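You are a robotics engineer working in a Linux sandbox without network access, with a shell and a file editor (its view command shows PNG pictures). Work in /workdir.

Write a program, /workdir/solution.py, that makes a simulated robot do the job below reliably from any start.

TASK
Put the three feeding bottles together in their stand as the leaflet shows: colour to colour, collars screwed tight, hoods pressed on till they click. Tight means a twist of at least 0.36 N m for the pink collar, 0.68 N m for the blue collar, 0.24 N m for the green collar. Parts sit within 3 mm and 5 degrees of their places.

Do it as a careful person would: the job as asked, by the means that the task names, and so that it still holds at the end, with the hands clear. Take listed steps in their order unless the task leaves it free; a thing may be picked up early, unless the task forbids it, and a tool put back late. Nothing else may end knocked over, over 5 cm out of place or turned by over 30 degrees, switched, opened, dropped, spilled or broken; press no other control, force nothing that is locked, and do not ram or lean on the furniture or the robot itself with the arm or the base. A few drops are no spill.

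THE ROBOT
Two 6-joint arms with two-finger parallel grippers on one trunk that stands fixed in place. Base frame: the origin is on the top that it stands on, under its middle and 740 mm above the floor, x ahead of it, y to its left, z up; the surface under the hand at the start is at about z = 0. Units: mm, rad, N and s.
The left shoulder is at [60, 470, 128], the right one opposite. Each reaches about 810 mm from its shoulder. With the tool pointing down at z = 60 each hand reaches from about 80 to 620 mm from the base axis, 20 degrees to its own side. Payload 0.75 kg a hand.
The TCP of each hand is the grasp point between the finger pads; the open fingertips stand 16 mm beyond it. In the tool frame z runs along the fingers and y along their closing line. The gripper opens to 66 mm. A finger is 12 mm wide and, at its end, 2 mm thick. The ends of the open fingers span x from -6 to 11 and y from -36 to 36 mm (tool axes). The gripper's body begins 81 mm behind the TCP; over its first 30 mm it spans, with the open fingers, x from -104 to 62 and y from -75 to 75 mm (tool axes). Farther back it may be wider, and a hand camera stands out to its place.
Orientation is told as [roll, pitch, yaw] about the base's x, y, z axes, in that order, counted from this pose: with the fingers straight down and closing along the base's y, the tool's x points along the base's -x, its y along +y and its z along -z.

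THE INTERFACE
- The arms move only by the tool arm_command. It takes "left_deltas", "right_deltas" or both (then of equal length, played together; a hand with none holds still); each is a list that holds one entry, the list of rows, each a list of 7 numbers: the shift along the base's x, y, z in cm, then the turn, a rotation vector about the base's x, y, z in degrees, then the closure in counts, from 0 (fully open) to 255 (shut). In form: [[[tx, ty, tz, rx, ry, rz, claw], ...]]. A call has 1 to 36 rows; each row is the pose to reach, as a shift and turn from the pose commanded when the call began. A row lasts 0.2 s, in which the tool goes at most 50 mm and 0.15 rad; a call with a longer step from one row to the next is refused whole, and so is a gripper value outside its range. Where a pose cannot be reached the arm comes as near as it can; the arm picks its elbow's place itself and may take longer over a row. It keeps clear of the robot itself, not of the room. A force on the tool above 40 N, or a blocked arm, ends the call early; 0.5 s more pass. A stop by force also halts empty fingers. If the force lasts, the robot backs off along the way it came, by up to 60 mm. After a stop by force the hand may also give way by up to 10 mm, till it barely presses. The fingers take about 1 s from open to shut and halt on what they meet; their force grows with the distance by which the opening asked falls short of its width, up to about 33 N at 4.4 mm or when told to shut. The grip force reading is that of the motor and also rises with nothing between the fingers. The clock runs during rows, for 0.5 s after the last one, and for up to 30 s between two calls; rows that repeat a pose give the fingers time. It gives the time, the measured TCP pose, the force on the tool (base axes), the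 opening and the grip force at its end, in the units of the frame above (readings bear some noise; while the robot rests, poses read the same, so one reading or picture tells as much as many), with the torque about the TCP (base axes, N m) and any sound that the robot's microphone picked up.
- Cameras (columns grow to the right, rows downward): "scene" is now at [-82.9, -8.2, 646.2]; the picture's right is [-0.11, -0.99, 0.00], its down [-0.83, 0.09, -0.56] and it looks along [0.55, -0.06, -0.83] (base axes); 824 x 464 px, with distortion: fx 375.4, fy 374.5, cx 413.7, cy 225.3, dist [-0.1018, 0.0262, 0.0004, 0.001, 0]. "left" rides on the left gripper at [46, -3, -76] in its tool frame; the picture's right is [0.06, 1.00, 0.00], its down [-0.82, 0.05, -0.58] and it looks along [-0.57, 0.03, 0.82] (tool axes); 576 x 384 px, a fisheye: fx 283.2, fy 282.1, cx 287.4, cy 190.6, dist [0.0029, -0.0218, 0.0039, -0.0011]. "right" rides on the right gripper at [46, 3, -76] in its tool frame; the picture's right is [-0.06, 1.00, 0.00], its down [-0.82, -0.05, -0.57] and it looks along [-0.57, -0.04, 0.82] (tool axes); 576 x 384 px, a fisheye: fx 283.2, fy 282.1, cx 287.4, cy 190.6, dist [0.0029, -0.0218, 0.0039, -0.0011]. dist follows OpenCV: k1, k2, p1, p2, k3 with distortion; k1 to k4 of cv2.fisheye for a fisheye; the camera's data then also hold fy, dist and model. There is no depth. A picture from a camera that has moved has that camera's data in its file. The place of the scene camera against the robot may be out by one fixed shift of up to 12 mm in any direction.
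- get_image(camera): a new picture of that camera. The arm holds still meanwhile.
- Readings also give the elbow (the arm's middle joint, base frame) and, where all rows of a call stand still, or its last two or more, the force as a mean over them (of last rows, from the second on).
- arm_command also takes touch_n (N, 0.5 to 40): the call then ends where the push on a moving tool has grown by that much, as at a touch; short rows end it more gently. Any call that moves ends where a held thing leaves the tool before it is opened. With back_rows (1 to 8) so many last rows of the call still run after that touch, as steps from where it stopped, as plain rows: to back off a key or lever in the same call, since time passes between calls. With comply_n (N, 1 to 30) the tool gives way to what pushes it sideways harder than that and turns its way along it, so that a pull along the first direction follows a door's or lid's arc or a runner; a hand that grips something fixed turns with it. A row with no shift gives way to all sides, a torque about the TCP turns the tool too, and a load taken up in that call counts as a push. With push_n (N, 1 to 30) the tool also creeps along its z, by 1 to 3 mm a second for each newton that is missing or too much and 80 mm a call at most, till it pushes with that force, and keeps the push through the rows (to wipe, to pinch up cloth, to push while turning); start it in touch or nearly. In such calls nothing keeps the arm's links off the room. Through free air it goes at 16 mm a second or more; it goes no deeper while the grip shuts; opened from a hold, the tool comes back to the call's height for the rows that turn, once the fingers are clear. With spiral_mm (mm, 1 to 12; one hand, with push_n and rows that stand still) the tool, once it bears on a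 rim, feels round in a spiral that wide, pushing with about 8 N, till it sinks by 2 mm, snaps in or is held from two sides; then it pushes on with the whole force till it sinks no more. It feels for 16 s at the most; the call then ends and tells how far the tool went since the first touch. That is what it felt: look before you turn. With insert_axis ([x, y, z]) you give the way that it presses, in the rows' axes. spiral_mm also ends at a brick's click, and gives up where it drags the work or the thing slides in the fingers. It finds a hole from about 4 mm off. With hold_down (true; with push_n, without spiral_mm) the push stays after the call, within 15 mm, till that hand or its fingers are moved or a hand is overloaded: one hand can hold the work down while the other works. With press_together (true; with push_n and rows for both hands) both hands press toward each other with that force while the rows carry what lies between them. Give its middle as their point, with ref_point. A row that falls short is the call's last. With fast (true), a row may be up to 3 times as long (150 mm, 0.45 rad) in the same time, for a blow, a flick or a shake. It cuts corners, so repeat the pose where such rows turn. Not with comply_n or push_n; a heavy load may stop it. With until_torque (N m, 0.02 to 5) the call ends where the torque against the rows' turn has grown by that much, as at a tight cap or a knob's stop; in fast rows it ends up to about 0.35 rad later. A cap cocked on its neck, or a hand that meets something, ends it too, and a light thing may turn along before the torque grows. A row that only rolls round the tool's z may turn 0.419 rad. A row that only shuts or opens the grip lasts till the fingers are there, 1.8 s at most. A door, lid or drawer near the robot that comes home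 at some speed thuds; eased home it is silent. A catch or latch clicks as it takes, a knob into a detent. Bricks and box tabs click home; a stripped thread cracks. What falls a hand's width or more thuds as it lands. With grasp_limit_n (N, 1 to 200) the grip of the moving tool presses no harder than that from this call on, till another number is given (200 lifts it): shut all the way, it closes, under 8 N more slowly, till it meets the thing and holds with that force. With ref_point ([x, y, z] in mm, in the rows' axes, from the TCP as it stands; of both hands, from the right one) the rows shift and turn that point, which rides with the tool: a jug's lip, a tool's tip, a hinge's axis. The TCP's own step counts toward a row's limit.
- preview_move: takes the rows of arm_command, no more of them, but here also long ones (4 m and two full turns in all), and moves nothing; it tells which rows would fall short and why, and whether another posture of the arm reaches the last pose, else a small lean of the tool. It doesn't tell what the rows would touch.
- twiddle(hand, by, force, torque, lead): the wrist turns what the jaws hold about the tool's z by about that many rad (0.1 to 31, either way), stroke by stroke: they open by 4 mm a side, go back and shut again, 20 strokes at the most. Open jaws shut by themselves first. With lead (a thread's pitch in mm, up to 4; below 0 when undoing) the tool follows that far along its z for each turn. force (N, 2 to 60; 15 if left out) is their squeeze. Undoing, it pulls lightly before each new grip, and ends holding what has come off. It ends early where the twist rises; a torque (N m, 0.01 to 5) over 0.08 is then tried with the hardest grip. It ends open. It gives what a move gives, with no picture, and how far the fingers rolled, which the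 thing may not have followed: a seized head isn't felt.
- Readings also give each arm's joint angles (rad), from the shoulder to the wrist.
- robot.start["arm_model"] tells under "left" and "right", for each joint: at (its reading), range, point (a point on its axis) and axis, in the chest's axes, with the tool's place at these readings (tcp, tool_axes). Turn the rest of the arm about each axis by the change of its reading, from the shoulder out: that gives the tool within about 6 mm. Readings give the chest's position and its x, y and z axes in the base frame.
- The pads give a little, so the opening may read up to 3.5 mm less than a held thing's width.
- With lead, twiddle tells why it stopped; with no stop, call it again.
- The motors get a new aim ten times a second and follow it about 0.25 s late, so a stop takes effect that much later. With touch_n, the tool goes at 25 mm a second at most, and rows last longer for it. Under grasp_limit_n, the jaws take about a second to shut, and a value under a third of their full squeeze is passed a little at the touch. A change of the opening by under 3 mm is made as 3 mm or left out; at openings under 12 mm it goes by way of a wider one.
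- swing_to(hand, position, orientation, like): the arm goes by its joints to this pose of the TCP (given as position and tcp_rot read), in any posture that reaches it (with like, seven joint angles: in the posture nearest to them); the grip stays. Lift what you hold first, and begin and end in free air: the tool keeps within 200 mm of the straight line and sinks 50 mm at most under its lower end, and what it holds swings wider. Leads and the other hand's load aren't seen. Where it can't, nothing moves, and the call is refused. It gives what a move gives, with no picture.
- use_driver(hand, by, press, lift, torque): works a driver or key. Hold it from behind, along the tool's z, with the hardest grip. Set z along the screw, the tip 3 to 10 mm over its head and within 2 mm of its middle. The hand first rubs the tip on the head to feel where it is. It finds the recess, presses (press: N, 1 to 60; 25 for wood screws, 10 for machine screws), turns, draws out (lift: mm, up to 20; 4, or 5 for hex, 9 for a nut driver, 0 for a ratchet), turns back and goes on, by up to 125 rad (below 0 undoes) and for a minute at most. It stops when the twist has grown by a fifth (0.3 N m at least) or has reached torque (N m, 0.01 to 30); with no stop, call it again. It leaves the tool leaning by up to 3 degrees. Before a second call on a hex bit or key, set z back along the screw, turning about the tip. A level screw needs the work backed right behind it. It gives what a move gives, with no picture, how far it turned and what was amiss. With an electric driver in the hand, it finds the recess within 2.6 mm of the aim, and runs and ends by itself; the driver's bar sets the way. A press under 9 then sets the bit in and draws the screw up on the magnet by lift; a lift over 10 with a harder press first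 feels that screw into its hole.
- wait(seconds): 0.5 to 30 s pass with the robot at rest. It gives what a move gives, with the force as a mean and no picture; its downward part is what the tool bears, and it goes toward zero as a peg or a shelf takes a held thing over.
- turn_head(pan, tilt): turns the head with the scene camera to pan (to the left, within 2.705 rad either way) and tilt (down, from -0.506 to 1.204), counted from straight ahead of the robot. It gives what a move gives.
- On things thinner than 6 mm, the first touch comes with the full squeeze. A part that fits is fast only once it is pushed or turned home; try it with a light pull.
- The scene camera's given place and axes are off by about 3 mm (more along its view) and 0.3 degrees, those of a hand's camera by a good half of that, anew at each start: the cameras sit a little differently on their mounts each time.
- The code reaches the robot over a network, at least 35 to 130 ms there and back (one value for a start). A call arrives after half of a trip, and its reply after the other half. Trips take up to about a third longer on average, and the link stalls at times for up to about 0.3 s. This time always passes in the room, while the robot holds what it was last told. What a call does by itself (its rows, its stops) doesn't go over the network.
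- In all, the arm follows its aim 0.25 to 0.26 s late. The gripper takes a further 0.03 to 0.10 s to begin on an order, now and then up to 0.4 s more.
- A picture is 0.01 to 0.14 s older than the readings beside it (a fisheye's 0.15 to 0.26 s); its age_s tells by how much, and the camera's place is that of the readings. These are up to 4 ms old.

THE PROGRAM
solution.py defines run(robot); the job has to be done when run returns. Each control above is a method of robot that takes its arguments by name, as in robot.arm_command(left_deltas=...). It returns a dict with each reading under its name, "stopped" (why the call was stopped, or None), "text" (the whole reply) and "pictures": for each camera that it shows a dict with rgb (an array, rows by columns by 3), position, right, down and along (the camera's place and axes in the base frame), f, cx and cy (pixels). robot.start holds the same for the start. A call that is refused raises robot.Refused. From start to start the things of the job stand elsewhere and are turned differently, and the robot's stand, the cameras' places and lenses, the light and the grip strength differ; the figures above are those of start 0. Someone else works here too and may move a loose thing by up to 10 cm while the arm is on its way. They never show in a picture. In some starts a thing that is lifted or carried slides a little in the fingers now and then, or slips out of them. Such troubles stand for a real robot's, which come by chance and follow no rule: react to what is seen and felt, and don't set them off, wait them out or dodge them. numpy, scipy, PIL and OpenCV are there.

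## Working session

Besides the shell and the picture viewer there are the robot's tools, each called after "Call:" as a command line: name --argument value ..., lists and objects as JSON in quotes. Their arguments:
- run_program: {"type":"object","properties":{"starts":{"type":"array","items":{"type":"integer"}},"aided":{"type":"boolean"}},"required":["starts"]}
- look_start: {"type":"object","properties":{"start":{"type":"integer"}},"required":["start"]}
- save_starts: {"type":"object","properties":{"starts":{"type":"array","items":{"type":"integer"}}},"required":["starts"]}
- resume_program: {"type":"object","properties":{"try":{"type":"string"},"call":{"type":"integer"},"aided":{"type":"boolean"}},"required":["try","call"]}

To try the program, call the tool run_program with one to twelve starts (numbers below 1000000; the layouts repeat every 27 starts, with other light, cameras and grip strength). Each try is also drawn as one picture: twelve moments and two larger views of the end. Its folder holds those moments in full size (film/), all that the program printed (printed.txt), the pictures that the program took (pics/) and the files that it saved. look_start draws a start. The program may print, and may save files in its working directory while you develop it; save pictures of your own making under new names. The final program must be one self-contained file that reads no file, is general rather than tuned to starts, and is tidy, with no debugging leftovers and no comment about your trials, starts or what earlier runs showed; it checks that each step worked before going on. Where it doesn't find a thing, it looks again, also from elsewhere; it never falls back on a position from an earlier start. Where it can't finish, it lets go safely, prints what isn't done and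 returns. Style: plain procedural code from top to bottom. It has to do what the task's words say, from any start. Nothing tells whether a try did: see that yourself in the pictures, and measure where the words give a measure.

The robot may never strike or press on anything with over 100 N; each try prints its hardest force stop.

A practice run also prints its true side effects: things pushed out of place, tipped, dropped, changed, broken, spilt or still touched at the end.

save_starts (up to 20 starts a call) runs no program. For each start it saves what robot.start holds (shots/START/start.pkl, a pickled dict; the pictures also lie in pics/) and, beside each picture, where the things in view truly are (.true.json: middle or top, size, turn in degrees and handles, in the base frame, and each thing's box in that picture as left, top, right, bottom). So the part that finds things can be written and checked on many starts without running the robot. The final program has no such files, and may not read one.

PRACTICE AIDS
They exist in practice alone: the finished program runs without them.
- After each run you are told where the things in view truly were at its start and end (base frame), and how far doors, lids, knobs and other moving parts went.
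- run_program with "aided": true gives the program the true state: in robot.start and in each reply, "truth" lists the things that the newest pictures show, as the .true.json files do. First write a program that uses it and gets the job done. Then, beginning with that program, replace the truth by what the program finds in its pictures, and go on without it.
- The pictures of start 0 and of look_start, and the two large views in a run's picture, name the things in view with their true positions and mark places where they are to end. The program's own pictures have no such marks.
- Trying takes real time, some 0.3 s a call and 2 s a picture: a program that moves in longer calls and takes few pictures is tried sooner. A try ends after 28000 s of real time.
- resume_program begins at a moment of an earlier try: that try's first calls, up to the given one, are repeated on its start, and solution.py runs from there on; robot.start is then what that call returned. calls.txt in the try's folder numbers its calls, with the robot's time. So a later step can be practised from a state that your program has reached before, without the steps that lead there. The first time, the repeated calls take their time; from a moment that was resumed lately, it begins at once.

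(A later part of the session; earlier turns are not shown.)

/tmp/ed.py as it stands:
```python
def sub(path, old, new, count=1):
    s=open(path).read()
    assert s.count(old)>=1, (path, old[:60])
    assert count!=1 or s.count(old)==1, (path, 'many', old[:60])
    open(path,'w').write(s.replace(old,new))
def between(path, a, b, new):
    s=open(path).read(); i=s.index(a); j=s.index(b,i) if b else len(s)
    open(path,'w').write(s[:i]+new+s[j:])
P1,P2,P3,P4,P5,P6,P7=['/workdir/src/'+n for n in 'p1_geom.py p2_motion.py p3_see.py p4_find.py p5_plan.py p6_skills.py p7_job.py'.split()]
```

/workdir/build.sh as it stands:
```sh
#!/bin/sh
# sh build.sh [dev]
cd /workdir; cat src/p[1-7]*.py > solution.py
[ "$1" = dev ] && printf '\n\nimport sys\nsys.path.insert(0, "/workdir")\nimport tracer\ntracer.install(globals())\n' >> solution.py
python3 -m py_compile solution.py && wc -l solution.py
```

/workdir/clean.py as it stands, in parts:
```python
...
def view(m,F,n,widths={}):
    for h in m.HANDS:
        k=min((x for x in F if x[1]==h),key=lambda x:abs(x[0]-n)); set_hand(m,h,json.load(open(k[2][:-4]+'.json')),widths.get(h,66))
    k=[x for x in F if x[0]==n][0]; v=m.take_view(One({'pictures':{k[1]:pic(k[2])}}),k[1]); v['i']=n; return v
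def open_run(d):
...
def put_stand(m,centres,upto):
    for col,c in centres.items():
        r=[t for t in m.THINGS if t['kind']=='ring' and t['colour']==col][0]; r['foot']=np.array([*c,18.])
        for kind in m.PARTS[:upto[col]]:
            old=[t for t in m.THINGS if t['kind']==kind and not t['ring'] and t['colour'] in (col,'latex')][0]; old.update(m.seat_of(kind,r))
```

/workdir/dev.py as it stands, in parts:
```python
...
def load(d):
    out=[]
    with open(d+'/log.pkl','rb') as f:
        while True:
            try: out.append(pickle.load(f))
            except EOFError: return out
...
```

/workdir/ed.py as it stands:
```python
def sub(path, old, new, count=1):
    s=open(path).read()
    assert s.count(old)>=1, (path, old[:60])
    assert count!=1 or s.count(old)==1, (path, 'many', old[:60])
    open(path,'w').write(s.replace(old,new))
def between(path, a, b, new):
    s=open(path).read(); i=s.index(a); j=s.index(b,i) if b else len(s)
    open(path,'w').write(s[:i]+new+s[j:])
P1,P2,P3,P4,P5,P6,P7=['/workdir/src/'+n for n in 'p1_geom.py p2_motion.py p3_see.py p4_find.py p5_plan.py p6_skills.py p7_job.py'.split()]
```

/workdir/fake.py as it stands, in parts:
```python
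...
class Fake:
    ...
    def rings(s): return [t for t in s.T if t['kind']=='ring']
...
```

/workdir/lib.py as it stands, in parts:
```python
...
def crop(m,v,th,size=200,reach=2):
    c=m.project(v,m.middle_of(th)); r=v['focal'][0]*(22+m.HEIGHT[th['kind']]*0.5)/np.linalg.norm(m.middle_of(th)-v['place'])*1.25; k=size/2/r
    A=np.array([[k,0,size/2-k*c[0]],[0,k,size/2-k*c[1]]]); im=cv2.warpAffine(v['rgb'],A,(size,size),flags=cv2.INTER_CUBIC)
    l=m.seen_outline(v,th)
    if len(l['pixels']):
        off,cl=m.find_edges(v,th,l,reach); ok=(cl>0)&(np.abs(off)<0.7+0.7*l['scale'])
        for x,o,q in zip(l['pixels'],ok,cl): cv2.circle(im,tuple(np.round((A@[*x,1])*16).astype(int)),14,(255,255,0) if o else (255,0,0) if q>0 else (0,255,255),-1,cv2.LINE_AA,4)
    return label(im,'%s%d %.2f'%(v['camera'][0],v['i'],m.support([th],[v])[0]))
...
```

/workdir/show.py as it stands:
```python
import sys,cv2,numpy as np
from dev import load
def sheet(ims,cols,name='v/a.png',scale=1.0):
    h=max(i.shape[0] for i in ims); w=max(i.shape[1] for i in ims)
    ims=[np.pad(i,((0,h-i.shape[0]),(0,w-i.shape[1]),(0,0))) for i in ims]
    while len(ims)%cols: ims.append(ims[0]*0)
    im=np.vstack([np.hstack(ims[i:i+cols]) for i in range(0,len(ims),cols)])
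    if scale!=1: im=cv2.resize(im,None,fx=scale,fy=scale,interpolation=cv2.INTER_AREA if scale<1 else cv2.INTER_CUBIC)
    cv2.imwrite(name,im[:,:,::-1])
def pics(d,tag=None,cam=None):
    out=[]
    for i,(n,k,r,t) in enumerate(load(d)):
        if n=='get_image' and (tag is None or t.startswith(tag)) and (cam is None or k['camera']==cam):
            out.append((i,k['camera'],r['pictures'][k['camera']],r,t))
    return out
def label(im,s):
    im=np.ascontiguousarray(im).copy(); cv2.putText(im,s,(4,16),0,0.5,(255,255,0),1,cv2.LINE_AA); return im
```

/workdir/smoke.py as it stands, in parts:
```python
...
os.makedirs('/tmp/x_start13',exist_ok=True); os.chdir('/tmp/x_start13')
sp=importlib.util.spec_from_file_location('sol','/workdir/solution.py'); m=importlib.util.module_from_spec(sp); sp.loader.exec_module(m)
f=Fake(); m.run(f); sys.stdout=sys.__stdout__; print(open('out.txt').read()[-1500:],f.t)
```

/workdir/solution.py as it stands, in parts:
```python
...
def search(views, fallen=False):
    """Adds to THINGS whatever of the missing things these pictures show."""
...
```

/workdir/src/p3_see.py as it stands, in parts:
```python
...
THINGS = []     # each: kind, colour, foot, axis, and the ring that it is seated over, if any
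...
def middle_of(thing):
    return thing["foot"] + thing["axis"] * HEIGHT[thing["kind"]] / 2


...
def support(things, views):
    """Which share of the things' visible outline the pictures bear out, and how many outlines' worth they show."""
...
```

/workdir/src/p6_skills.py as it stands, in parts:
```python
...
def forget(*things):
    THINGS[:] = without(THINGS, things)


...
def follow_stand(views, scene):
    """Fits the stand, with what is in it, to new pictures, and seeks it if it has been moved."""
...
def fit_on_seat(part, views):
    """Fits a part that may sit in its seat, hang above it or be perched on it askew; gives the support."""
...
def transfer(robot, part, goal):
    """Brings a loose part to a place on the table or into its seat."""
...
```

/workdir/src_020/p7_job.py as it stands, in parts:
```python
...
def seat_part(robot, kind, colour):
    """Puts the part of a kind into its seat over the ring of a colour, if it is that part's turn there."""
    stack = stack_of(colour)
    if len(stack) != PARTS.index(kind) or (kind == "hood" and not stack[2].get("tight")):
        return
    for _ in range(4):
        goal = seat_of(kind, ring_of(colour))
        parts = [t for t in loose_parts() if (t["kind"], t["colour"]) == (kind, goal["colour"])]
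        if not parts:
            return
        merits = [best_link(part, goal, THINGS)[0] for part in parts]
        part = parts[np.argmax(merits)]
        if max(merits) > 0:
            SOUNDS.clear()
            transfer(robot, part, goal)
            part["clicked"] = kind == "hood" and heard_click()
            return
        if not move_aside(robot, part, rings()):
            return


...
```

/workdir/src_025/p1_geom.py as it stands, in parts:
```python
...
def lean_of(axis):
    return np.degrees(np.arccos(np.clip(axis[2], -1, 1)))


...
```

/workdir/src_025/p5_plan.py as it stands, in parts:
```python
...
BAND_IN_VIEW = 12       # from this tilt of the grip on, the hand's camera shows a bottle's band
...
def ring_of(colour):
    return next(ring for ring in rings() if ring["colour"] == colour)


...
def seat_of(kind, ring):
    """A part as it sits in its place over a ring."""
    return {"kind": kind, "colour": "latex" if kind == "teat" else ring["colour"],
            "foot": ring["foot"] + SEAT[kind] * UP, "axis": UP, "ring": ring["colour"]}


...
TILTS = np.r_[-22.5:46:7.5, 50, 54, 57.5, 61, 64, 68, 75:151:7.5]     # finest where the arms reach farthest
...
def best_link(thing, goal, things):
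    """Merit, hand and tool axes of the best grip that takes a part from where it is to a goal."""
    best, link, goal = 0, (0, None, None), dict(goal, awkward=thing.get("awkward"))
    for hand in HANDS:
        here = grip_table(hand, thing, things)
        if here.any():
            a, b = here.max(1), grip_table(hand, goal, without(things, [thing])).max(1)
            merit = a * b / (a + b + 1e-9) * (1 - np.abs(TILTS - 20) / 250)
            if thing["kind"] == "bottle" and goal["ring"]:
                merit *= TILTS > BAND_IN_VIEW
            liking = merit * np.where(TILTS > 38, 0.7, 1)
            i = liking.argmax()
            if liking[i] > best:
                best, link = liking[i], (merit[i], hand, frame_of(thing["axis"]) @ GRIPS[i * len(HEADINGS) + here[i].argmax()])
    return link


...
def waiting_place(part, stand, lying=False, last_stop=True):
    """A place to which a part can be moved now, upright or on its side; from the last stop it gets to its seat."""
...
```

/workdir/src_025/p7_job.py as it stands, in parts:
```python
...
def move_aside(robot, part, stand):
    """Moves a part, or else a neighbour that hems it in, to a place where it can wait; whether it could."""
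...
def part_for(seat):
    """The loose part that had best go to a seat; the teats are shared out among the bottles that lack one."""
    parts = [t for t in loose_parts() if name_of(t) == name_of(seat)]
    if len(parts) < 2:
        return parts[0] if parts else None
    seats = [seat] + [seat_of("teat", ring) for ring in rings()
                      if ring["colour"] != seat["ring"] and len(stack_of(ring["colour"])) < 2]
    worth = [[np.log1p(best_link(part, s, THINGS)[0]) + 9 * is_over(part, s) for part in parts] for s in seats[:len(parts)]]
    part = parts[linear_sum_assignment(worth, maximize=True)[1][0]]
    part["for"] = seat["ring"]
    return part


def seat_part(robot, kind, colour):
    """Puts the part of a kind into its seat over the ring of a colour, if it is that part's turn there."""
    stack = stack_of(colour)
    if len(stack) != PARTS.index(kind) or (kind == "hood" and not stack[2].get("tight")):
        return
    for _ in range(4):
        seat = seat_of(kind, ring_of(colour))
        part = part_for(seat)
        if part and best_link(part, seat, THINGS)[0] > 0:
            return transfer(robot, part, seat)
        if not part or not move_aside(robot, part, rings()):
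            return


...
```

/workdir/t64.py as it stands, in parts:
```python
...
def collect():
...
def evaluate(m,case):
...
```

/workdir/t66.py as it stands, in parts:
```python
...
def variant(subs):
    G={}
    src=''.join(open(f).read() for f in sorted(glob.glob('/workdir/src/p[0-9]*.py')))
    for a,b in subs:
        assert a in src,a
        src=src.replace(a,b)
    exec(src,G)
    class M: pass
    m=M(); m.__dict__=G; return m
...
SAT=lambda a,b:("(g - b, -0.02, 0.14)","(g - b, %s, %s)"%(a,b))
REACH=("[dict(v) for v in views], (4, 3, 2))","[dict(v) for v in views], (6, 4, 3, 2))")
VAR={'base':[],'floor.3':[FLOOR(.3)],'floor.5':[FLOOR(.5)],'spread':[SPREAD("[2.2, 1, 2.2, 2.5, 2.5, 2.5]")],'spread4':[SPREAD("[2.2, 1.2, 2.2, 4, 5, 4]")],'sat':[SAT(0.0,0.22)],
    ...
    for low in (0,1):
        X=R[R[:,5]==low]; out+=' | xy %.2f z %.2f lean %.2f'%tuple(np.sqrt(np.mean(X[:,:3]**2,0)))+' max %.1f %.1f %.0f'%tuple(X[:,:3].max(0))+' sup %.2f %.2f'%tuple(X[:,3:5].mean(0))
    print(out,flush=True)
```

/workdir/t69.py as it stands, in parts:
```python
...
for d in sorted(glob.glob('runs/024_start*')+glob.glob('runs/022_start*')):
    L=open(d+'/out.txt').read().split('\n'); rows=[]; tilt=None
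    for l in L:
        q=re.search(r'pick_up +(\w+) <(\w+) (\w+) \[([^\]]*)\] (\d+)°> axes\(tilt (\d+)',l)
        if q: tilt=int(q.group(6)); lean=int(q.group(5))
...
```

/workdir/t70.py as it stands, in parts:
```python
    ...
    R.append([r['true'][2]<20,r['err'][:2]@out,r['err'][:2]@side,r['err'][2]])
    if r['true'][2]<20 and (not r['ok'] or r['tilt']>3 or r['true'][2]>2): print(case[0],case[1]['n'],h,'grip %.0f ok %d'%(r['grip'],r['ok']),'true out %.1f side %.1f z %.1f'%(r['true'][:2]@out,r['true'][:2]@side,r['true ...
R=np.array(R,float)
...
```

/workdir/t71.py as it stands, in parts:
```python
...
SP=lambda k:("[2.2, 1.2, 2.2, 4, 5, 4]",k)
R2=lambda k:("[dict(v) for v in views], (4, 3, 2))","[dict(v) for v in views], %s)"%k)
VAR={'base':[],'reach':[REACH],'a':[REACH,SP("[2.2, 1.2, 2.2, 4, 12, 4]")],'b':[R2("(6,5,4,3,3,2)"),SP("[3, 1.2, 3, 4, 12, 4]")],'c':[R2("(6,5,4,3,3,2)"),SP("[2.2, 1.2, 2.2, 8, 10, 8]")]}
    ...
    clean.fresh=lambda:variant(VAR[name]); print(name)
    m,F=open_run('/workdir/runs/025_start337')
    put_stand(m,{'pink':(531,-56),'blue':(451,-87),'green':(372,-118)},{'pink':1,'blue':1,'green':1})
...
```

View /workdir/v/a.png

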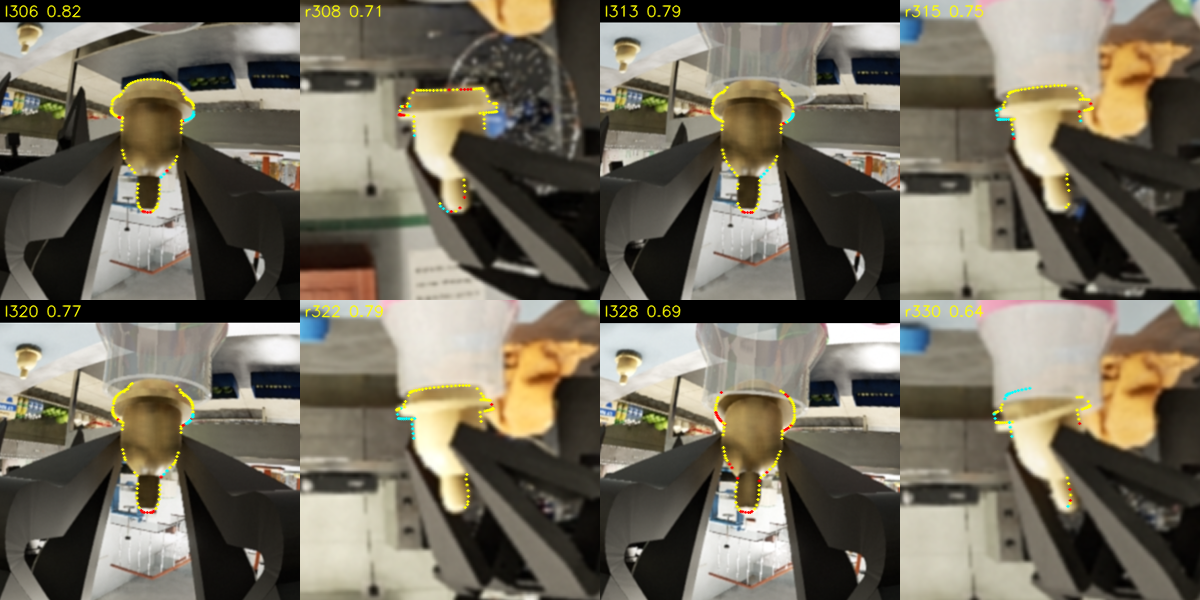

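```bash
cd /workdir; cat > t72.py <<'EOF'
import sys
kind=sys.argv[1]
import t64
from t64 import *
def variant(subs):
    G={}
    src=''.join(open(f).read() for f in sorted(glob.glob('/workdir/src/p[0-9]*.py')))
    for a,b in subs:
        assert a in src,a
        src=src.replace(a,b)
    exec(src,G)
    class M: pass
    m=M(); m.__dict__=G; return m
if not os.path.exists(CACHE): collect()
C=pickle.load(open(CACHE,'rb'))
for name,subs in (('base',[]),('reach',[("[dict(v) for v in views], (4, 3, 2))","[dict(v) for v in views], (6, 4, 3, 2))")])):
    m=variant(subs); R=[]
    for case in C:
        try: r=evaluate(m,case)
        except m.Setback: continue
        if r and r['btilt']<2: R.append([np.linalg.norm(r['err'][:2]),abs(r['err'][2]),abs(r['lean']-r['tilt']),r['sup'][0],r['sup'][2],r['true'][2]<20,r['ok']])
    R=np.array(R); out='%-8s %-8s'%(kind,name)
    for low in (0,1):
        X=R[R[:,5]==low]; out+=' | n %d ok %d xy %.2f z %.2f lean %.2f'%(len(X),X[:,6].sum(),*np.sqrt(np.mean(X[:,:3]**2,0)))+' max %.1f %.1f %.0f'%tuple(X[:,:3].max(0))
    print(out,flush=True)
EOF
export OMP_NUM_THREADS=1; (python3 t72.py collar; python3 t72.py teat) & python3 t72.py hood; wait
```

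```text
collar   base     | n 35 ok 0 xy 1.19 z 1.09 lean 0.54 max 2.3 1.9 1 | n 33 ok 33 xy 0.91 z 0.67 lean 0.51 max 2.1 1.3 1
collar   reach    | n 35 ok 0 xy 1.20 z 1.08 lean 0.55 max 2.2 1.8 2 | n 33 ok 33 xy 0.92 z 0.69 lean 0.52 max 2.1 1.5 1
teat     base     | n 36 ok 0 xy 1.44 z 1.00 lean 0.95 max 3.6 1.9 3 | n 41 ok 34 xy 0.85 z 0.82 lean 1.30 max 1.9 1.6 7
teat     reach    | n 36 ok 0 xy 1.39 z 0.98 lean 0.92 max 3.3 2.0 3 | n 41 ok 35 xy 0.84 z 0.81 lean 1.36 max 1.9 1.6 6Traceback (most recent call last):
  File "/workdir/t72.py", line 19, in <module>
    try: r=evaluate(m,case)
           ~~~~~~~~^^^^^^^^
  File "/workdir/t64.py", line 18, in evaluate
    seat=m.sight(None,h,m.seat_of(kind,ring))
  File "<string>", line 1760, in sight
  File "<string>", line 1582, in look
  File "/workdir/t64.py", line 17, in <lambda>
    ring=min(m.rings(),key=lambda r:np.linalg.norm((r['foot']-part['foot'])[:2])); it=iter(V); m.take_view=lambda r,cam:next(it)
                                                                                                                        ~~~~^^^^
StopIteration
```

```bash
cd /workdir; cat > t73.py <<'EOF'
import sys
import clean
from lib import *
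from clean import open_run,put_stand,view
np.set_printoptions(precision=1,suppress=True,linewidth=200,floatmode='fixed')
m,F=open_run('/workdir/runs/025_start337')
put_stand(m,{'pink':(531,-56),'blue':(451,-87),'green':(372,-118)},{'pink':1,'blue':1,'green':1})
teat=max([t for t in m.THINGS if t['kind']=='teat'],key=lambda t:t['foot'][1]); m.forget(teat); ims=[]
for n in (333,340,387,393,398,412,417,431):
    V=[view(m,F,n+k) for k in range(3)]
    m.follow_stand(V,[v for v in V if v['camera']=='scene'][0])
    p=dict(m.seat_of('teat',m.ring_of('pink')),ring=None); t=time.process_time(); s=m.fit_on_seat(p,V)
    print(n,'%.2f seen %.2f'%(s,m.support([p],V)[1]),m.middle_of(p),'lean %.0f'%m.lean_of(p['axis']),p['axis']*10,'cpu %.1f'%(time.process_time()-t))
    ims+=[crop(m,v,p,200) for v in V]
cv2.imwrite('v/a.png',np.vstack([np.hstack(ims[i:i+6]) for i in range(0,24,6)])[...,::-1])
EOF
OMP_NUM_THREADS=1 python3 t73.py
```

```text
333 0.66 seen 1.55 [518.9 -55.0 156.2] lean 85 [-10.0   0.0   0.9] cpu 1.0
340 0.46 seen 2.29 [529.4 -57.1 166.6] lean 1 [ 0.0  0.1 10.0] cpu 1.4
387 0.69 seen 1.99 [521.0 -57.3 158.6] lean 71 [-9.5 -0.6  3.2] cpu 0.7
393 0.68 seen 2.07 [520.8 -57.2 158.3] lean 73 [-9.5 -0.5  2.9] cpu 0.7
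398 0.43 seen 1.36 [533.6 -55.9 165.8] lean 4 [-0.5 -0.4 10.0] cpu 1.2
412 0.49 seen 1.95 [520.8 -56.5 158.4] lean 71 [-9.4 -0.3  3.3] cpu 1.1
417 0.47 seen 1.02 [521.6 -56.0 157.9] lean 69 [-9.3 -0.2  3.6] cpu 0.8
431 0.54 seen 1.23 [520.2 -55.8 158.4] lean 78 [-9.8 -0.0  2.1] cpu 1.0
```

View /workdir/v/a.png

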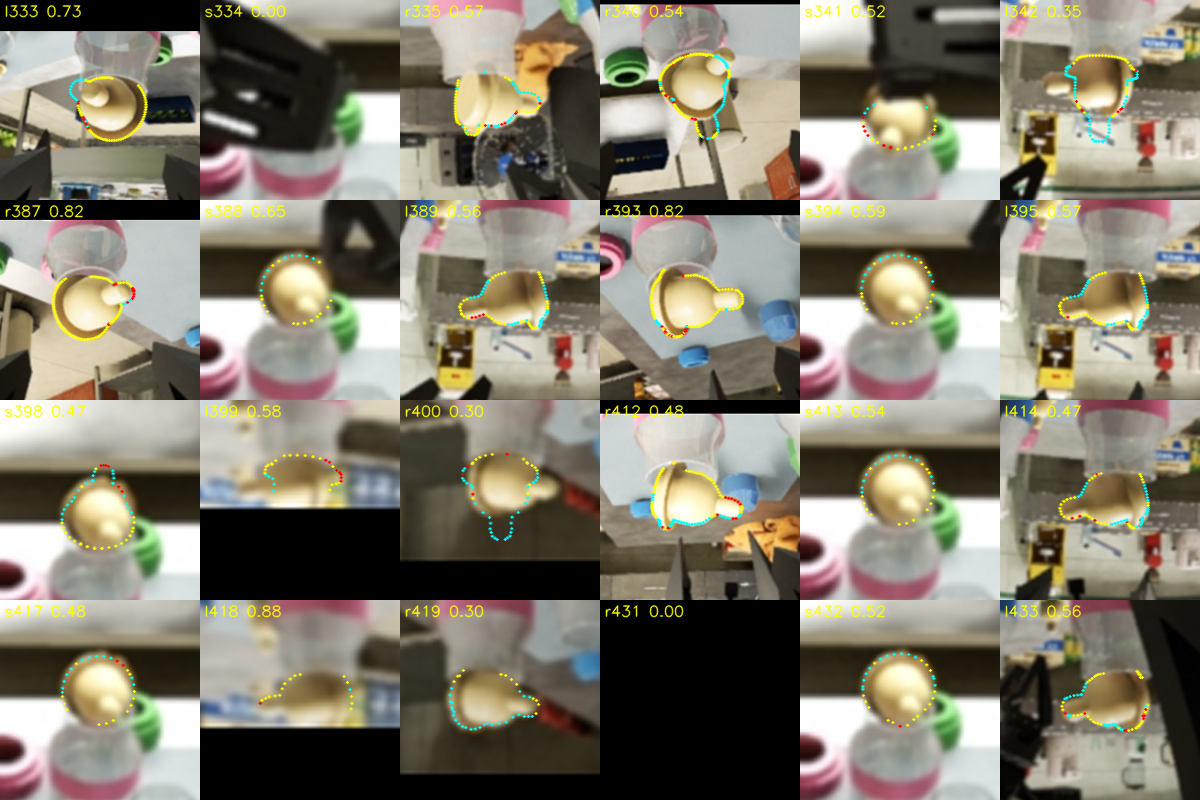

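```bash
cd /workdir; cat > /tmp/e2.py <<'EOF'
from ed import *
sub(P6,"[dict(v) for v in views], (4, 3, 2))","[dict(v) for v in views], (6, 4, 3, 2))")
sub(P5,'''                merit *= TILTS > BAND_IN_VIEW
''','''                merit *= TILTS > BAND_IN_VIEW
            if thing["kind"] == "teat" and goal["ring"]:
                merit *= np.where(TILTS > 46, 0.1, 1)       # taken from the side, it swings as it meets the neck
''')
sub(P7,'''    if len(parts) < 2:
        return parts[0] if parts else None
''','''    if not parts:
        return None
''')
sub(P7,'''        if part and best_link(part, seat, THINGS)[0] > 0:
            return transfer(robot, part, seat)
        if not part or not move_aside(robot, part, rings()):
            return
''','''        if not part:
            return
        merit = best_link(part, seat, THINGS)[0]
        if merit > 1.6 or (merit > 0 and (part.get("moves", 0) > 1 or not waiting_place(part, rings()))):
            return transfer(robot, part, seat)
        if not move_aside(robot, part, rings()):
            return
''')
EOF
python3 /tmp/e2.py; sh build.sh dev; export OMP_NUM_THREADS=1
(python3 fake.py 0 13 0 2 4 6 8 10 12 14 16 18 20 22 24 > /tmp/fa.txt 2>&1 &) ; (python3 fake.py 0 1 3 5 7 9 11 15 17 19 21 23 25 26 > /tmp/fb.txt 2>&1 &); sleep 560; cat /tmp/fa.txt /tmp/fb.txt
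```

```text
2345 solution.py
setbacks 0 bugs 0 undone 0
13 clock 723 calls 593 [(4, [np.float64(0.82)], True), (4, [np.float64(1.03)], True), (4, [np.float64(0.74)], True)] hits 0
setbacks 0 bugs 0 undone 0
0 clock 756 calls 629 [(4, [np.float64(0.82)], True), (4, [np.float64(1.05)], True), (4, [np.float64(0.7)], True)] hits 0
setbacks 0 bugs 0 undone 0
1 clock 746 calls 617 [(4, [np.float64(0.75)], True), (4, [np.float64(1.05)], True), (4, [np.float64(0.69)], True)] hits 0
setbacks 0 bugs 0 undone 0
3 clock 705 calls 573 [(4, [np.float64(0.73)], True), (4, [np.float64(1.05)], True), (4, [np.float64(0.77)], True)] hits 0
setbacks 0 bugs 0 undone 0
5 clock 695 calls 564 [(4, [np.float64(0.76)], True), (4, [np.float64(1.0)], True), (4, [np.float64(0.7)], True)] hits 0
```

```bash
cd /workdir; cat src/p1* src/p4*
```

```text
"""Assembles three feeding bottles in their stand: bottles, teats, collars, hoods."""
from contextlib import suppress
from functools import lru_cache
from itertools import product

import cv2
import numpy as np
from scipy.optimize import linear_sum_assignment
from scipy.sparse.csgraph import dijkstra
from scipy.spatial.transform import Rotation

cv2.setNumThreads(1)

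# ---------------------------------------------------------------- geometry

UP = np.array([0.0, 0.0, 1.0])
LEVEL = np.eye(3)
FINGERS_DOWN = np.diag([-1.0, 1.0, -1.0])
HANDS = ("left", "right")
OTHER = {"left": "right", "right": "left"}


def unit(v):
    return v / (np.linalg.norm(v, axis=-1, keepdims=True) + 1e-12)


def about(axis, angle):
    """Rotation matrices about a coordinate axis, for any array of angles."""
    m = np.zeros(np.shape(angle) + (3, 3))
    i, j = (axis + 1) % 3, (axis + 2) % 3
    m[..., axis, axis] = 1
    m[..., i, i] = m[..., j, j] = np.cos(angle)
    m[..., j, i] = np.sin(angle)
    m[..., i, j] = -np.sin(angle)
    return m


def turn(vector):
    return cv2.Rodrigues(np.asarray(vector, float))[0]


def turn_vector(matrix):
    return Rotation.from_matrix(matrix).as_rotvec()


def frame_of(axis):
    """The smallest rotation that takes the vertical to this axis."""
    if axis[2] < -0.9999:
        return np.diag([1.0, -1.0, -1.0])
    k = np.array([[0, 0, axis[0]], [0, 0, axis[1]], [-axis[0], -axis[1], 0]])
    return np.eye(3) + k + k @ k / (1 + axis[2])


def lean_of(axis):
    return np.degrees(np.arccos(np.clip(axis[2], -1, 1)))


def tool_axes(heading, tilt):
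    """Tool axes with the fingers leaning by tilt from straight down toward a heading (degrees)."""
    return about(2, np.radians(heading)) @ about(1, -np.radians(tilt)) @ FINGERS_DOWN


def combinations(*values):
    return [v.ravel() for v in np.meshgrid(*values, indexing="ij")]


# ---------------------------------------------------------------- the arms

UPPER_ARM, ELBOW_OFFSET, FOREARM, WRIST_TO_TCP = 305.85, 0.19596, 300.0, 199.8
JOINT_LOW = np.array([-2.6, -1.5, 0.5, -2.6, 0.22, -2.75])
JOINT_HIGH = np.array([2.6, 1.195, 2.8, 2.6, 2.08, 2.75])


def arm_model(hand, error=np.zeros(18)):
    """An arm with errors of its joints (0:6), its foot (6:12) and its camera mount (12:18)."""
    side = 1.0 if hand == "left" else -1.0
    return {"sense": -side, "offset": error[:6], "foot": turn(error[9:12]),
            "shoulder": np.array([60.0, 470.0 * side, 128.0]) + error[6:9],
            "camera_shift": error[12:15], "camera_turn": turn(error[15:18])}


AS_READ = {hand: arm_model(hand) for hand in HANDS}
ARM = dict(AS_READ)


def forward(arm, joints):
    """TCP, tool axes, elbow and wrist for any array of joint readings."""
    q = np.moveaxis(joints + arm["offset"], -1, 0)
    waist = arm["foot"] @ about(2, arm["sense"] * q[0])
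    elbow = arm["shoulder"] + (waist @ about(1, q[1] + ELBOW_OFFSET))[..., 2] * UPPER_ARM
    fore = waist @ about(1, q[1] + q[2])
    wrist = elbow + fore[..., 2] * FOREARM
    axes = fore @ about(2, arm["sense"] * q[3]) @ about(1, q[4]) @ about(2, arm["sense"] * q[5])
    return wrist + axes[..., 2] * WRIST_TO_TCP, axes, elbow, wrist


def inverse(arm, tcp, axes):
    """Joint readings for any array of poses; out of reach, the arm is stretched toward them."""
    w = (tcp - axes[..., 2] * WRIST_TO_TCP - arm["shoulder"]) @ arm["foot"]
    d = np.clip(np.linalg.norm(w, axis=-1), 50, UPPER_ARM + FOREARM - 0.01)
    waist = np.arctan2(w[..., 1], w[..., 0])
    slope = np.arctan2(np.hypot(w[..., 0], w[..., 1]), w[..., 2])
    upper = slope - np.arccos((UPPER_ARM ** 2 + d * d - FOREARM ** 2) / (2 * UPPER_ARM * d))
    fore = slope + np.arccos((FOREARM ** 2 + d * d - UPPER_ARM ** 2) / (2 * FOREARM * d))
    m = np.swapaxes(arm["foot"] @ about(2, waist) @ about(1, fore), -1, -2) @ axes
    q = [arm["sense"] * waist, upper - ELBOW_OFFSET, fore - upper + ELBOW_OFFSET,
         arm["sense"] * np.arctan2(m[..., 1, 2], m[..., 0, 2]),
         np.arccos(np.clip(m[..., 2, 2], -1, 1)),
         arm["sense"] * np.arctan2(m[..., 2, 1], -m[..., 2, 0])]
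    return np.stack(q, -1) - arm["offset"]


def joint_room(joints):
    """How far the nearest joint is from the end of the range that is used (rad)."""
    return np.minimum(joints - JOINT_LOW, JOINT_HIGH - joints).min(-1)


def jacobian(arm, joints):
    tcp, axes, elbow, wrist = forward(arm, joints)
    pivots = np.array([arm["shoulder"]] * 2 + [elbow] + [wrist] * 3)
    steps = forward(arm, joints + 1e-5 * np.eye(6))[1] @ axes.T
    spins = np.stack([steps[:, 2, 1], steps[:, 0, 2], steps[:, 1, 0]], 1) / 1e-5
    return np.vstack([np.cross(spins, tcp - pivots).T, spins.T])


# ---------------------------------------------------------------- room to move

# Balls (x, y, z, radius) that cover the hand in tool axes; a finger's y counts from its pad.
FINGER_BALLS = np.array([
    [3.5, 0.5, 12, 4.5], [3, 2, 3, 6.5], [3, 4, -8, 8.5], [-3, 7, -21, 8.5], [10, 7, -21, 8.5],
    [-6, 11, -36, 11], [14, 11, -36, 11], [-7, 14, -53, 13], [16, 14, -53, 13], [3, 14, -68, 17]])
BODY_BALLS = np.array([
    [0, -56, -95, 23], [0, -28, -95, 23], [0, 0, -95, 23], [0, 28, -95, 23], [0, 56, -95, 23],
    [47, 0, -85, 17], [-82, 0, -105, 32], [-42, 0, -118, 24], [0, 0, -130, 36],
    [0, 0, -167, 40], [0, 0, -200, 36]])
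FOREARM_BALLS = np.array([[0.87, 32], [0.73, 34], [0.59, 32], [0.45, 30], [0.31, 34], [0.17, 44], [0, 52]])
UPPER_ARM_BALLS = np.array([[295, 38], [260, 27], [230, 26], [200, 26], [170, 26], [135, 28], [40, 60]])
ON_FINGERS, ON_LINKS = 2 * len(FINGER_BALLS), len(FOREARM_BALLS) + len(UPPER_ARM_BALLS)


def arm_balls(hand, joints, opening, load=np.zeros((0, 4))):
    """Centres and radii of the balls that cover the fingers, the hand, the links and a load."""
    arm = ARM[hand]
    finger = FINGER_BALLS + [0, opening / 2, 0, 0]
    local = np.vstack([finger, finger * [1, -1, 1, 1], load, BODY_BALLS])
    tcp, axes, elbow, wrist = forward(arm, joints)
    elbow, wrist = elbow[..., None, :], wrist[..., None, :]
    q = np.moveaxis(joints + arm["offset"], -1, 0)
    bar = (arm["foot"] @ about(2, arm["sense"] * q[0]) @ about(1, q[1]))[..., None, :, 2]
    centres = [tcp[..., None, :] + local[:, :3] @ np.swapaxes(axes, -1, -2),
               elbow + FOREARM_BALLS[:, :1] * (wrist - elbow),
               arm["shoulder"] + UPPER_ARM_BALLS[:, :1] * bar]
    radii = [local[:, 3], FOREARM_BALLS[:, 1], UPPER_ARM_BALLS[:, 1]]
    return np.concatenate(centres, -2), np.concatenate(radii)


def cylinder_distances(points, cylinders):
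    """Distance from each point to the nearest of some cylinders: rows of centre, axis, radius, half length."""
    flat = points.reshape(-1, 3).astype(np.float32).T
    square, least = np.sum(flat ** 2, 0), np.full(flat.shape[1], 1e6, np.float32)
    for row in cylinders.astype(np.float32):
        centre, axis = row[:3], row[3:6]
        along = axis @ flat - axis @ centre
        out = np.sqrt(np.maximum(square - (2 * centre) @ flat + centre @ centre - along ** 2, 0)) - row[6]
        least = np.minimum(least, np.maximum(out, 0) ** 2 + np.maximum(np.abs(along) - row[7], 0) ** 2)
    return np.sqrt(least).reshape(points.shape[:-1])


def box_distances(points, box):
    centre, axes, half = box
    d = np.abs((points - centre) @ axes) - half
    return np.linalg.norm(np.maximum(d, 0), axis=-1) + np.minimum(d.max(-1), 0)


def ball_gaps(centres, radii, others, other_radii):
    """The least gap between each set of balls and one other set."""
    square = np.sum(centres ** 2, -1)[..., None] - 2 * centres @ others.T + np.sum(others ** 2, 1)
    return (np.sqrt(np.maximum(square, 0)) - radii[:, None] - other_radii).min((-1, -2))


# ---------------------------------------------------------------- finding things

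TABLE = np.array([[230, -660], [720, 660]])     # where things are looked for
GRID = np.stack(np.meshgrid(np.arange(-30, 720, 3.0), np.arange(-660, 660, 3.0), indexing="ij"), -1)


def top_view(view, height):
    """The picture laid out on GRID at a height."""
    return sample(view["rgb"], project(view, np.dstack([GRID, np.full(GRID.shape[:2], height)])))


def find_rectangle(image, typical, half, seen_to):
    """Centre and axes of a bright rectangle in a top view, from its typical pixels and its sides up to some x."""
    slopes = np.dstack(np.gradient(cv2.GaussianBlur(image, (0, 0), 1)))
    slopes /= np.linalg.norm(slopes, axis=2, keepdims=True) + 0.015
    filling = cv2.blur(typical.astype(np.float32), tuple(int(h / 1.5) for h in half[::-1]), borderType=cv2.BORDER_CONSTANT)
    size = int(np.hypot(*half) / 3) + 4
    spots = np.stack(np.meshgrid(*[3.0 * np.arange(-size, size + 1)] * 2, indexing="ij"), -1)
    found = []
    for yaw in np.radians(np.arange(-18, 18.1, 1.2)):
        axes = about(2, yaw)[:2, :2].astype(np.float32)
        local, merit = spots @ axes, filling ** 2
        for k, way in product((0, 1), (-1, 1)):
            side = np.clip(1 - np.abs(way * local[..., k] - half[k]) / 4.5, 0, 1)
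            side *= (np.abs(local[..., 1 - k]) < half[1 - k]) & (local[..., 0] < seen_to)
            if side.any():
                step = cv2.filter2D(slopes @ (-way * axes[:, k]), -1, side / side.sum())
                merit = merit * (0.04 + np.maximum(step, 0)) ** (half[1 - k] / half.max())
        found.append((merit.max(), yaw, np.unravel_index(merit.argmax(), merit.shape)))
    _, yaw, spot = max(found)
    return np.append(GRID[spot], 0), about(2, yaw)


def on_mat(point):
    """How far inside the mat's edge a point lies."""
    centre, axes, half = ROOM["mat"]
    return np.min(half[:2] - np.abs((point - centre) @ axes)[..., :2], -1)


def floor_at(point):
    return MAT_TOP if on_mat(point) > 0 else 0.0


def find_room(view):
    """Finds the mat, the leaflet on its dark base and the cloth in the scene picture."""
    rgb = top_view(view, MAT_TOP) + 15
    blueness = np.log(rgb[..., 2] / rgb[..., 0])
    half = np.array([150.0, 350.0, MAT_TOP])
    matlike = 7 * blueness - np.log(rgb.mean(2))
    ROOM["mat"] = (*find_rectangle(matlike, blueness > np.percentile(blueness, 70), half[:2], 200), half)
    grey = top_view(view, 2).mean(2) + 15
    dark = (grey < 0.55 * np.median(grey)) & (np.abs(GRID[..., 1]) < 350)
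    centre, axes = find_rectangle(-np.log(grey), dark, np.array([96.0, 210.0]), 70)
    ROOM["leaflet"] = (centre + axes @ [18.5, 0, 133], axes @ about(1, np.radians(-30)), np.array([4, 212, 155]))
    ROOM["easel"] = (centre + axes @ [-40, 0, 110], axes, np.array([56, 212, 110]))
    orange = colour_share(view, top_view(view, 45), "orange") > 0.5
    count, labels, stats, _ = cv2.connectedComponentsWithStats(cv2.morphologyEx(
        orange.astype(np.uint8), cv2.MORPH_OPEN, np.ones((5, 5), np.uint8)))
    spots = [GRID[labels == i].mean(0) for i in range(1, count) if stats[i, 4] > 1000]
    ROOM["cloth"] = [[*spot, h / 2, 0, 0, 1, r, h / 2] for spot in spots for r, h in ((105, 30), (85, 75), (62, 112))]


def balance_white(views):
    """Sets each camera's gains so that the mat has the same colour in all of them."""
    centre, axes, half = ROOM["mat"]
    points = centre + (np.stack(combinations(np.linspace(-1, 1, 12), np.linspace(-1, 1, 24), [1.2]), 1) * half * 0.8) @ axes.T
    for camera in {view["camera"] for view in views}:
        values = []
        for view in (v for v in views if v["camera"] == camera):
            pixels = project(view, points)
            values.append(sample(view["rgb"], pixels)[np.all(np.abs(pixels - view["centre"]) < view["centre"], 1)])
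        values = np.concatenate(values)
        values = values[(values.min(1) > 60) & (values.max(1) < 245)]
        if len(values) > 30:
            GAINS[camera] = (np.array([0.9, 1, 1.1]) / np.median(values / values[:, 1:2], 0)).astype(np.float32)


def missing():
    """Kind and colour of all that isn't known at present."""
    wanted = [(kind, colour) for kind in ("ring", "bottle", "collar", "hood") for colour in COLOURS]
    wanted += [("teat", "latex")] * 3
    for thing in THINGS:
        wanted.remove((thing["kind"], thing["colour"]))
    return wanted


def blank_sheet(mask, view, centre, axes, half):
    """Clears the pixels that show a flat sheet, which spans the y and z of its axes."""
    steps = np.linspace(-1, 1, 9)
    pixels = project(view, centre + (np.column_stack(combinations([0], steps, steps)) * half) @ axes.T).reshape(9, 9, 2)
    for i, j in product(range(8), range(8)):
        cell = pixels[i:i + 2, j:j + 2].reshape(4, 2)
        if np.ptp(cell, axis=0).max() < 250:
            cv2.fillConvexPoly(mask, cv2.convexHull(cell.astype(np.int32)), 0)


def loose_blobs(view, colour):
    """Size (mm2) and centre pixel of each patch of a colour over the table that no known thing explains."""
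    mask = ((colour_share(view, view["rgb"], colour) > 0.65) & (view["clear_to"] == FAR)).astype(np.uint8)
    blank_sheet(mask, view, *ROOM["leaflet"])
    if colour == "latex":
        blank_sheet(mask, view, np.array([TABLE[1, 0] + 130, 0, 0]), about(1, np.pi / 2), np.array([0, 900, 150]))
    for thing in THINGS:
        if thing["colour"] == colour and (middle_of(thing) - view["place"]) @ view["axes"][:, 2] > 0:
            hull = cv2.convexHull(np.round(project(view, hull_points(thing))).astype(np.int32))
            cv2.fillConvexPoly(mask, hull, 0)
            cv2.polylines(mask, [hull], True, 0, 6)
    _, _, stats, pixels = cv2.connectedComponentsWithStats(mask)
    blobs = []
    for area, pixel in zip(stats[1:, 4], pixels[1:]):
        point = point_at(view, pixel, 45) if area > 25 else None
        if point is not None and np.all((point[:2] > TABLE[0] - 40) & (point[:2] < TABLE[1] + 70)):
            size = area * (np.linalg.norm(point - view["place"]) / view["focal"][0]) ** 2
            if 200 < size < 12000:
                blobs.append((size, pixel))
    return blobs


def postures(kind, fallen):
    """The axes with which a thing may stand or lie."""
    rise = {"bottle": 0.0, "teat": -0.2, "collar": 0.0, "hood": 0.0}.get(kind)
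    if kind == "ring" or not (fallen or kind == "bottle"):
        return [UP]
    return [UP] + [-UP] * fallen + [unit(np.array([np.cos(a), np.sin(a), rise])) for a in np.arange(12) * np.pi / 6]


def views_of(thing, views, count=6):
    """The pictures that show a thing best."""
    merit = [seen_outline(v, thing)["share"] / np.linalg.norm(middle_of(thing) - v["place"]) for v in views]
    return [views[i] for i in np.argsort(merit)[::-1][:count] if merit[i] > 0]


def free_body(thing):
    return [thing], [8, 8, 3, 1, 1, 1] if thing["kind"] == "ring" else [8, 8, 4, 10, 10, 10], LEVEL


def clashes(thing):
    """Whether a supposed thing would be where a known one is, or off the table, or is just a fold of the cloth."""
    middle = middle_of(thing)
    rest = thing["foot"][2] + lowest_point(thing["kind"], thing["axis"]) - (10 if thing["kind"] == "ring" else 0)
    on_cloth = thing["kind"] == "teat" and any(np.linalg.norm(middle[:2] - row[:2]) < row[6] + 15 for row in ROOM["cloth"])
    return (np.any(middle[:2] < TABLE[0]) or np.any(middle[:2] > TABLE[1]) or not -9 < rest < 24 or on_cloth
            or any(np.linalg.norm(middle - middle_of(t)) < 28 for t in THINGS if t is not thing))


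def likelihood(thing):
    """A mild preference among rival poses: for small parts that stand, and against any that sink into the mat."""
    sunk = floor_at(middle_of(thing)) - thing["foot"][2] - lowest_point(thing["kind"], thing["axis"])
    toppled = thing["kind"] != "bottle" and lean_of(thing["axis"]) > 30
    return 0.88 ** (int(toppled) + int(sunk > 6))


def explain_blob(view, pixel, colour, views, fallen):
    """The missing thing, in the pose, that fits a patch of colour best; with its support."""
    guesses = []
    for kind in sorted({kind for kind, c in missing() if c == colour}):
        for axis in postures(kind, fallen):
            foot_height = (PLATE_TOP if kind == "ring" else 6) - lowest_point(kind, axis)
            point = point_at(view, pixel, foot_height + axis[2] * colour_height(kind))
            if point is not None:
                guess = {"kind": kind, "colour": colour, "axis": axis, "foot": point - axis * colour_height(kind),
                         "ring": None, "unsure": fallen and kind != "ring"}
                guesses.append((slide_to_colours(view, [guess], 24), guess))
    best, top_rank = (0.0, None), 0.0
    for merit, guess in sorted(guesses, key=lambda g: -g[0])[:8 if fallen else 5]:
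        near = views_of(guess, views, 5) if merit > 0.15 else []
        if not near:
            continue
        adjust([free_body(guess)], near, (7, 4, 3, 2))
        rivals = [guess]
        if guess["kind"] == "bottle" and lean_of(guess["axis"]) > 45:
            rivals.append(dict(guess, foot=guess["foot"] + guess["axis"] * sum(BAND), axis=-guess["axis"]))
        for rival in rivals:
            score, seen = support([rival], near)
            score *= min(1, 0.55 + seen)
            if score * likelihood(rival) > top_rank and not clashes(rival):
                best, top_rank = (score, rival), score * likelihood(rival)
    return best


def search(views, fallen=False):
    """Adds to THINGS whatever of the missing things these pictures show."""
    for colour in COLOURS + ("latex",):
        tried = []
        for enough in (0.72, 0.6, 0.5):
            for view in views:
                fresh = True
                while fresh and any(c == colour for _, c in missing()):
                    fresh = False
                    for _, pixel in sorted(loose_blobs(view, colour), key=lambda b: -b[0]):
                        known = [t for t in tried if t[0] is view and np.linalg.norm(t[1] - pixel) < 3]
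                        score, thing = known[0][2] if known else explain_blob(view, pixel, colour, views, fallen)
                        tried.append((view, pixel, (score, thing)))
                        if score > enough and (thing["kind"], colour) in missing() and not clashes(thing):
                            THINGS.append(thing)
                            fresh = True
                            break


def rest_body(thing):
    """A thing as a body for fitting; one that stands flat is put straight and kept so."""
    flat = lean_of(thing["axis"]) < 4 and abs(on_mat(thing["foot"])) > 6
    if thing["kind"] == "ring" or (flat and abs(thing["foot"][2] - floor_at(thing["foot"])) < 6):
        height = PLATE_TOP if thing["kind"] == "ring" else floor_at(thing["foot"])
        thing["foot"] = np.append(middle_of(thing)[:2], height)
        thing["axis"] = UP
        return [thing], [8, 8, 0.4, 0.4, 0.4, 0.4], LEVEL
    return [thing], [8, 8, 3, 6, 6, 6], LEVEL


def aim_cameras(views):
    """A first estimate of the arms' errors, from where the hands' pictures show the things' colours."""
    for reach in (45, 14):
        rows, misses = [], []
        for view, thing in product(views, THINGS):
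            point = thing["foot"] + thing["axis"] * colour_height(thing["kind"])
            if view["fisheye"] and np.linalg.norm(point - view["place"]) < 520 and seen_outline(view, thing)["share"] > 0.6:
                shift, merit = best_shift(view, [thing], reach)
                if merit > 0.3:
                    push = (project(view, point + 0.1 * np.eye(3)) - project(view, point)).T / 0.1
                    rows.append(np.hstack([push, np.cross(point, push)]) @ camera_slopes(view))
                    misses.append(shift)
        if rows:
            correct_cameras(robust_step(np.vstack(rows), np.concatenate(misses), 1 / 60, reach / 5, ERROR_SPREAD, ERRORS), views)


def calibrate(views):
    """Finds all things, and with them the errors of the arms and cameras; views[0] is the scene's."""
    GAINS.update({camera: np.ones(3, np.float32) for camera in ERRORS_OF})
    find_room(views[0])
    balance_white(views)
    search(views[:1])
    aim_cameras(views)
    adjust([free_body(t) for t in THINGS], views, (7, 5, 3), calibrate=True)
    THINGS[:] = [t for t in THINGS if support([t], views_of(t, views))[0] > 0.6]
    search(views)
    adjust([free_body(t) for t in THINGS], views, (3, 2), calibrate=True)
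    find_room(views[0])
    adjust([rest_body(t) for t in THINGS], views, (3, 2, 2), calibrate=True)
```

```bash
sleep 575; cat /tmp/fa.txt /tmp/fb.txt | sed 's/np.float64//g' | paste - -
```

```text
setbacks 0 bugs 0 undone 0	13 clock 723 calls 593 [(4, [(0.82)], True), (4, [(1.03)], True), (4, [(0.74)], True)] hits 0
setbacks 0 bugs 0 undone 0	0 clock 756 calls 629 [(4, [(0.82)], True), (4, [(1.05)], True), (4, [(0.7)], True)] hits 0
setbacks 0 bugs 0 undone 0	2 clock 752 calls 614 [(4, [(0.75)], True), (4, [(1.05)], True), (4, [(0.71)], True)] hits 0
setbacks 0 bugs 0 undone 0	4 clock 719 calls 592 [(4, [(0.76)], True), (4, [(1.13)], True), (4, [(0.75)], True)] hits 0
setbacks 0 bugs 0 undone 0	6 clock 736 calls 607 [(4, [(0.7)], True), (4, [(1.04)], True), (4, [(0.8)], True)] hits 0
setbacks 0 bugs 0 undone 0	8 clock 745 calls 610 [(4, [(0.7)], True), (4, [(1.03)], True), (4, [(0.76)], True)] hits 0
setbacks 0 bugs 0 undone 0	1 clock 746 calls 617 [(4, [(0.75)], True), (4, [(1.05)], True), (4, [(0.69)], True)] hits 0
setbacks 0 bugs 0 undone 0	3 clock 705 calls 573 [(4, [(0.73)], True), (4, [(1.05)], True), (4, [(0.77)], True)] hits 0
setbacks 0 bugs 0 undone 0	5 clock 695 calls 564 [(4, [(0.76)], True), (4, [(1.0)], True), (4, [(0.7)], True)] hits 0
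setbacks 0 bugs 0 undone 0	7 clock 691 calls 572 [(4, [(0.72)], True), (4, [(1.03)], True), (4, [(0.71)], True)] hits 0
setbacks 0 bugs 0 undone 0	9 clock 707 calls 576 [(4, [(0.71)], True), (4, [(1.09)], True), (4, [(0.76)], True)] hits 0
setbacks 0 bugs 0 undone 0	11 clock 698 calls 568 [(4, [(0.89)], True), (4, [(1.01)], True), (4, [(0.77)], True)] hits 0
setbacks 0 bugs 0 undone 0	15 clock 707 calls 575 [(4, [(0.83)], True), (4, [(1.05)], True), (4, [(0.83)], True)] hits 0
```

```bash
cd /workdir; cat > t74.py <<'EOF'
import sys,re,glob,os
for d in sorted(glob.glob('/tmp/f[0-9]*'),key=lambda d:int(d[6:])):
    if not os.path.exists(d+'/out.txt') or os.path.getmtime(d+'/out.txt')<os.path.getmtime('/workdir/solution.py'): continue
    L=open(d+'/out.txt').read().split('\n'); out=''
    for l in L:
        q=re.search(r'pick_up +(\w+) <(\w+) (\w+) \[([^\]]*)\] (\d+)°> axes\(tilt (\d+)',l)
        if q: tilt=int(q.group(6)); lean=int(q.group(5))
        q=re.search(r'(\d+) +put_(in|down) +(\w+) <(\w+) (\w+) \[([^\]]*)\] (\d+)',l)
        if q and (q.group(5)=='teat' or q.group(2)=='down'): out+=' %s%s:%s t%d/%d'%(q.group(3)[0],'' if q.group(2)=='in' else '-DOWN',q.group(5)[0],tilt,lean)
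    print(d[6:],out)
EOF
sleep 500; python3 t74.py
```

```text
0  r-DOWN:t t32/23 r-DOWN:t t53/26 r-DOWN:t t23/0 l:t t37/0 r:t t37/0 r:t t37/0
1  l-DOWN:c t37/0 r-DOWN:t t30/0 l:t t45/0 r:t t45/0 r:t t37/0
2  r-DOWN:b t15/90 r-DOWN:t t44/24 r:t t37/0 r:t t17/29 r:t t23/0
3  r:t t37/0 l:t t45/0 l:t t37/0
4  r-DOWN:h t23/0 r:t t23/0 r:t t23/0 r:t t30/18
5  r:t t30/0 r:t t23/0 l:t t45/0
6  r-DOWN:c t22/0 l-DOWN:t t35/28 l:t t30/0 r:t t23/0 r:t t37/0
7  l:t t31/17 r:t t38/0 r:t t37/0
8  r-DOWN:h t23/0 r-DOWN:c t53/11 l:t t37/0 r:t t22/0 r:t t38/0
9  l:t t38/0 r:t t23/0 r:t t37/0
10  r-DOWN:c t22/0 r:t t23/0 r:t t23/0 r:t t30/0
11  l-DOWN:c t22/0 r:t t45/0 r:t t23/0 r:t t30/0
12  r-DOWN:c t50/0 r:t t38/0 r:t t22/0 l:t t23/0
13  r-DOWN:t t22/0 r:t t38/0 r:t t23/0 l:t t37/0
14  r:t t30/0 r:t t38/0 l:t t37/0
15  r:t t23/0 l:t t37/0 r:t t38/0
16 
17  r:t t37/0 r:t t23/0 l:t t22/0
19  r-DOWN:t t23/0 r:t t38/0 r:t t23/0 l:t t38/0
21  l:t t45/0 r:t t23/0 r:t t37/0
23  r-DOWN:t t55/17 r-DOWN:t t55/17
```

```bash
sleep 570; cd /workdir; python3 t74.py | tail -11
```

```text
14  r:t t30/0 r:t t38/0 l:t t37/0
15  r:t t23/0 l:t t37/0 r:t t38/0
16  r-DOWN:t t58/1 r:t t23/0 r:t t37/0 r:t t64/0
17  r:t t37/0 r:t t23/0 l:t t22/0
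18  r:t t38/0 l:t t38/0 r:t t23/0
19  r-DOWN:t t23/0 r:t t38/0 r:t t23/0 l:t t38/0
20  l-DOWN:t t38/0 l:t t37/0 r:t t45/0 r:t t38/0
21  l:t t45/0 r:t t23/0 r:t t37/0
23  r-DOWN:t t55/17 r-DOWN:t t55/17 r-DOWN:t t53/18 r:t t26/22 r:t t23/0 r:t t22/0
25  r:t t37/0 r:t t23/0 l:t t26/21
26  l:t t37/0 r:t t30/18 r:t t30/0
```

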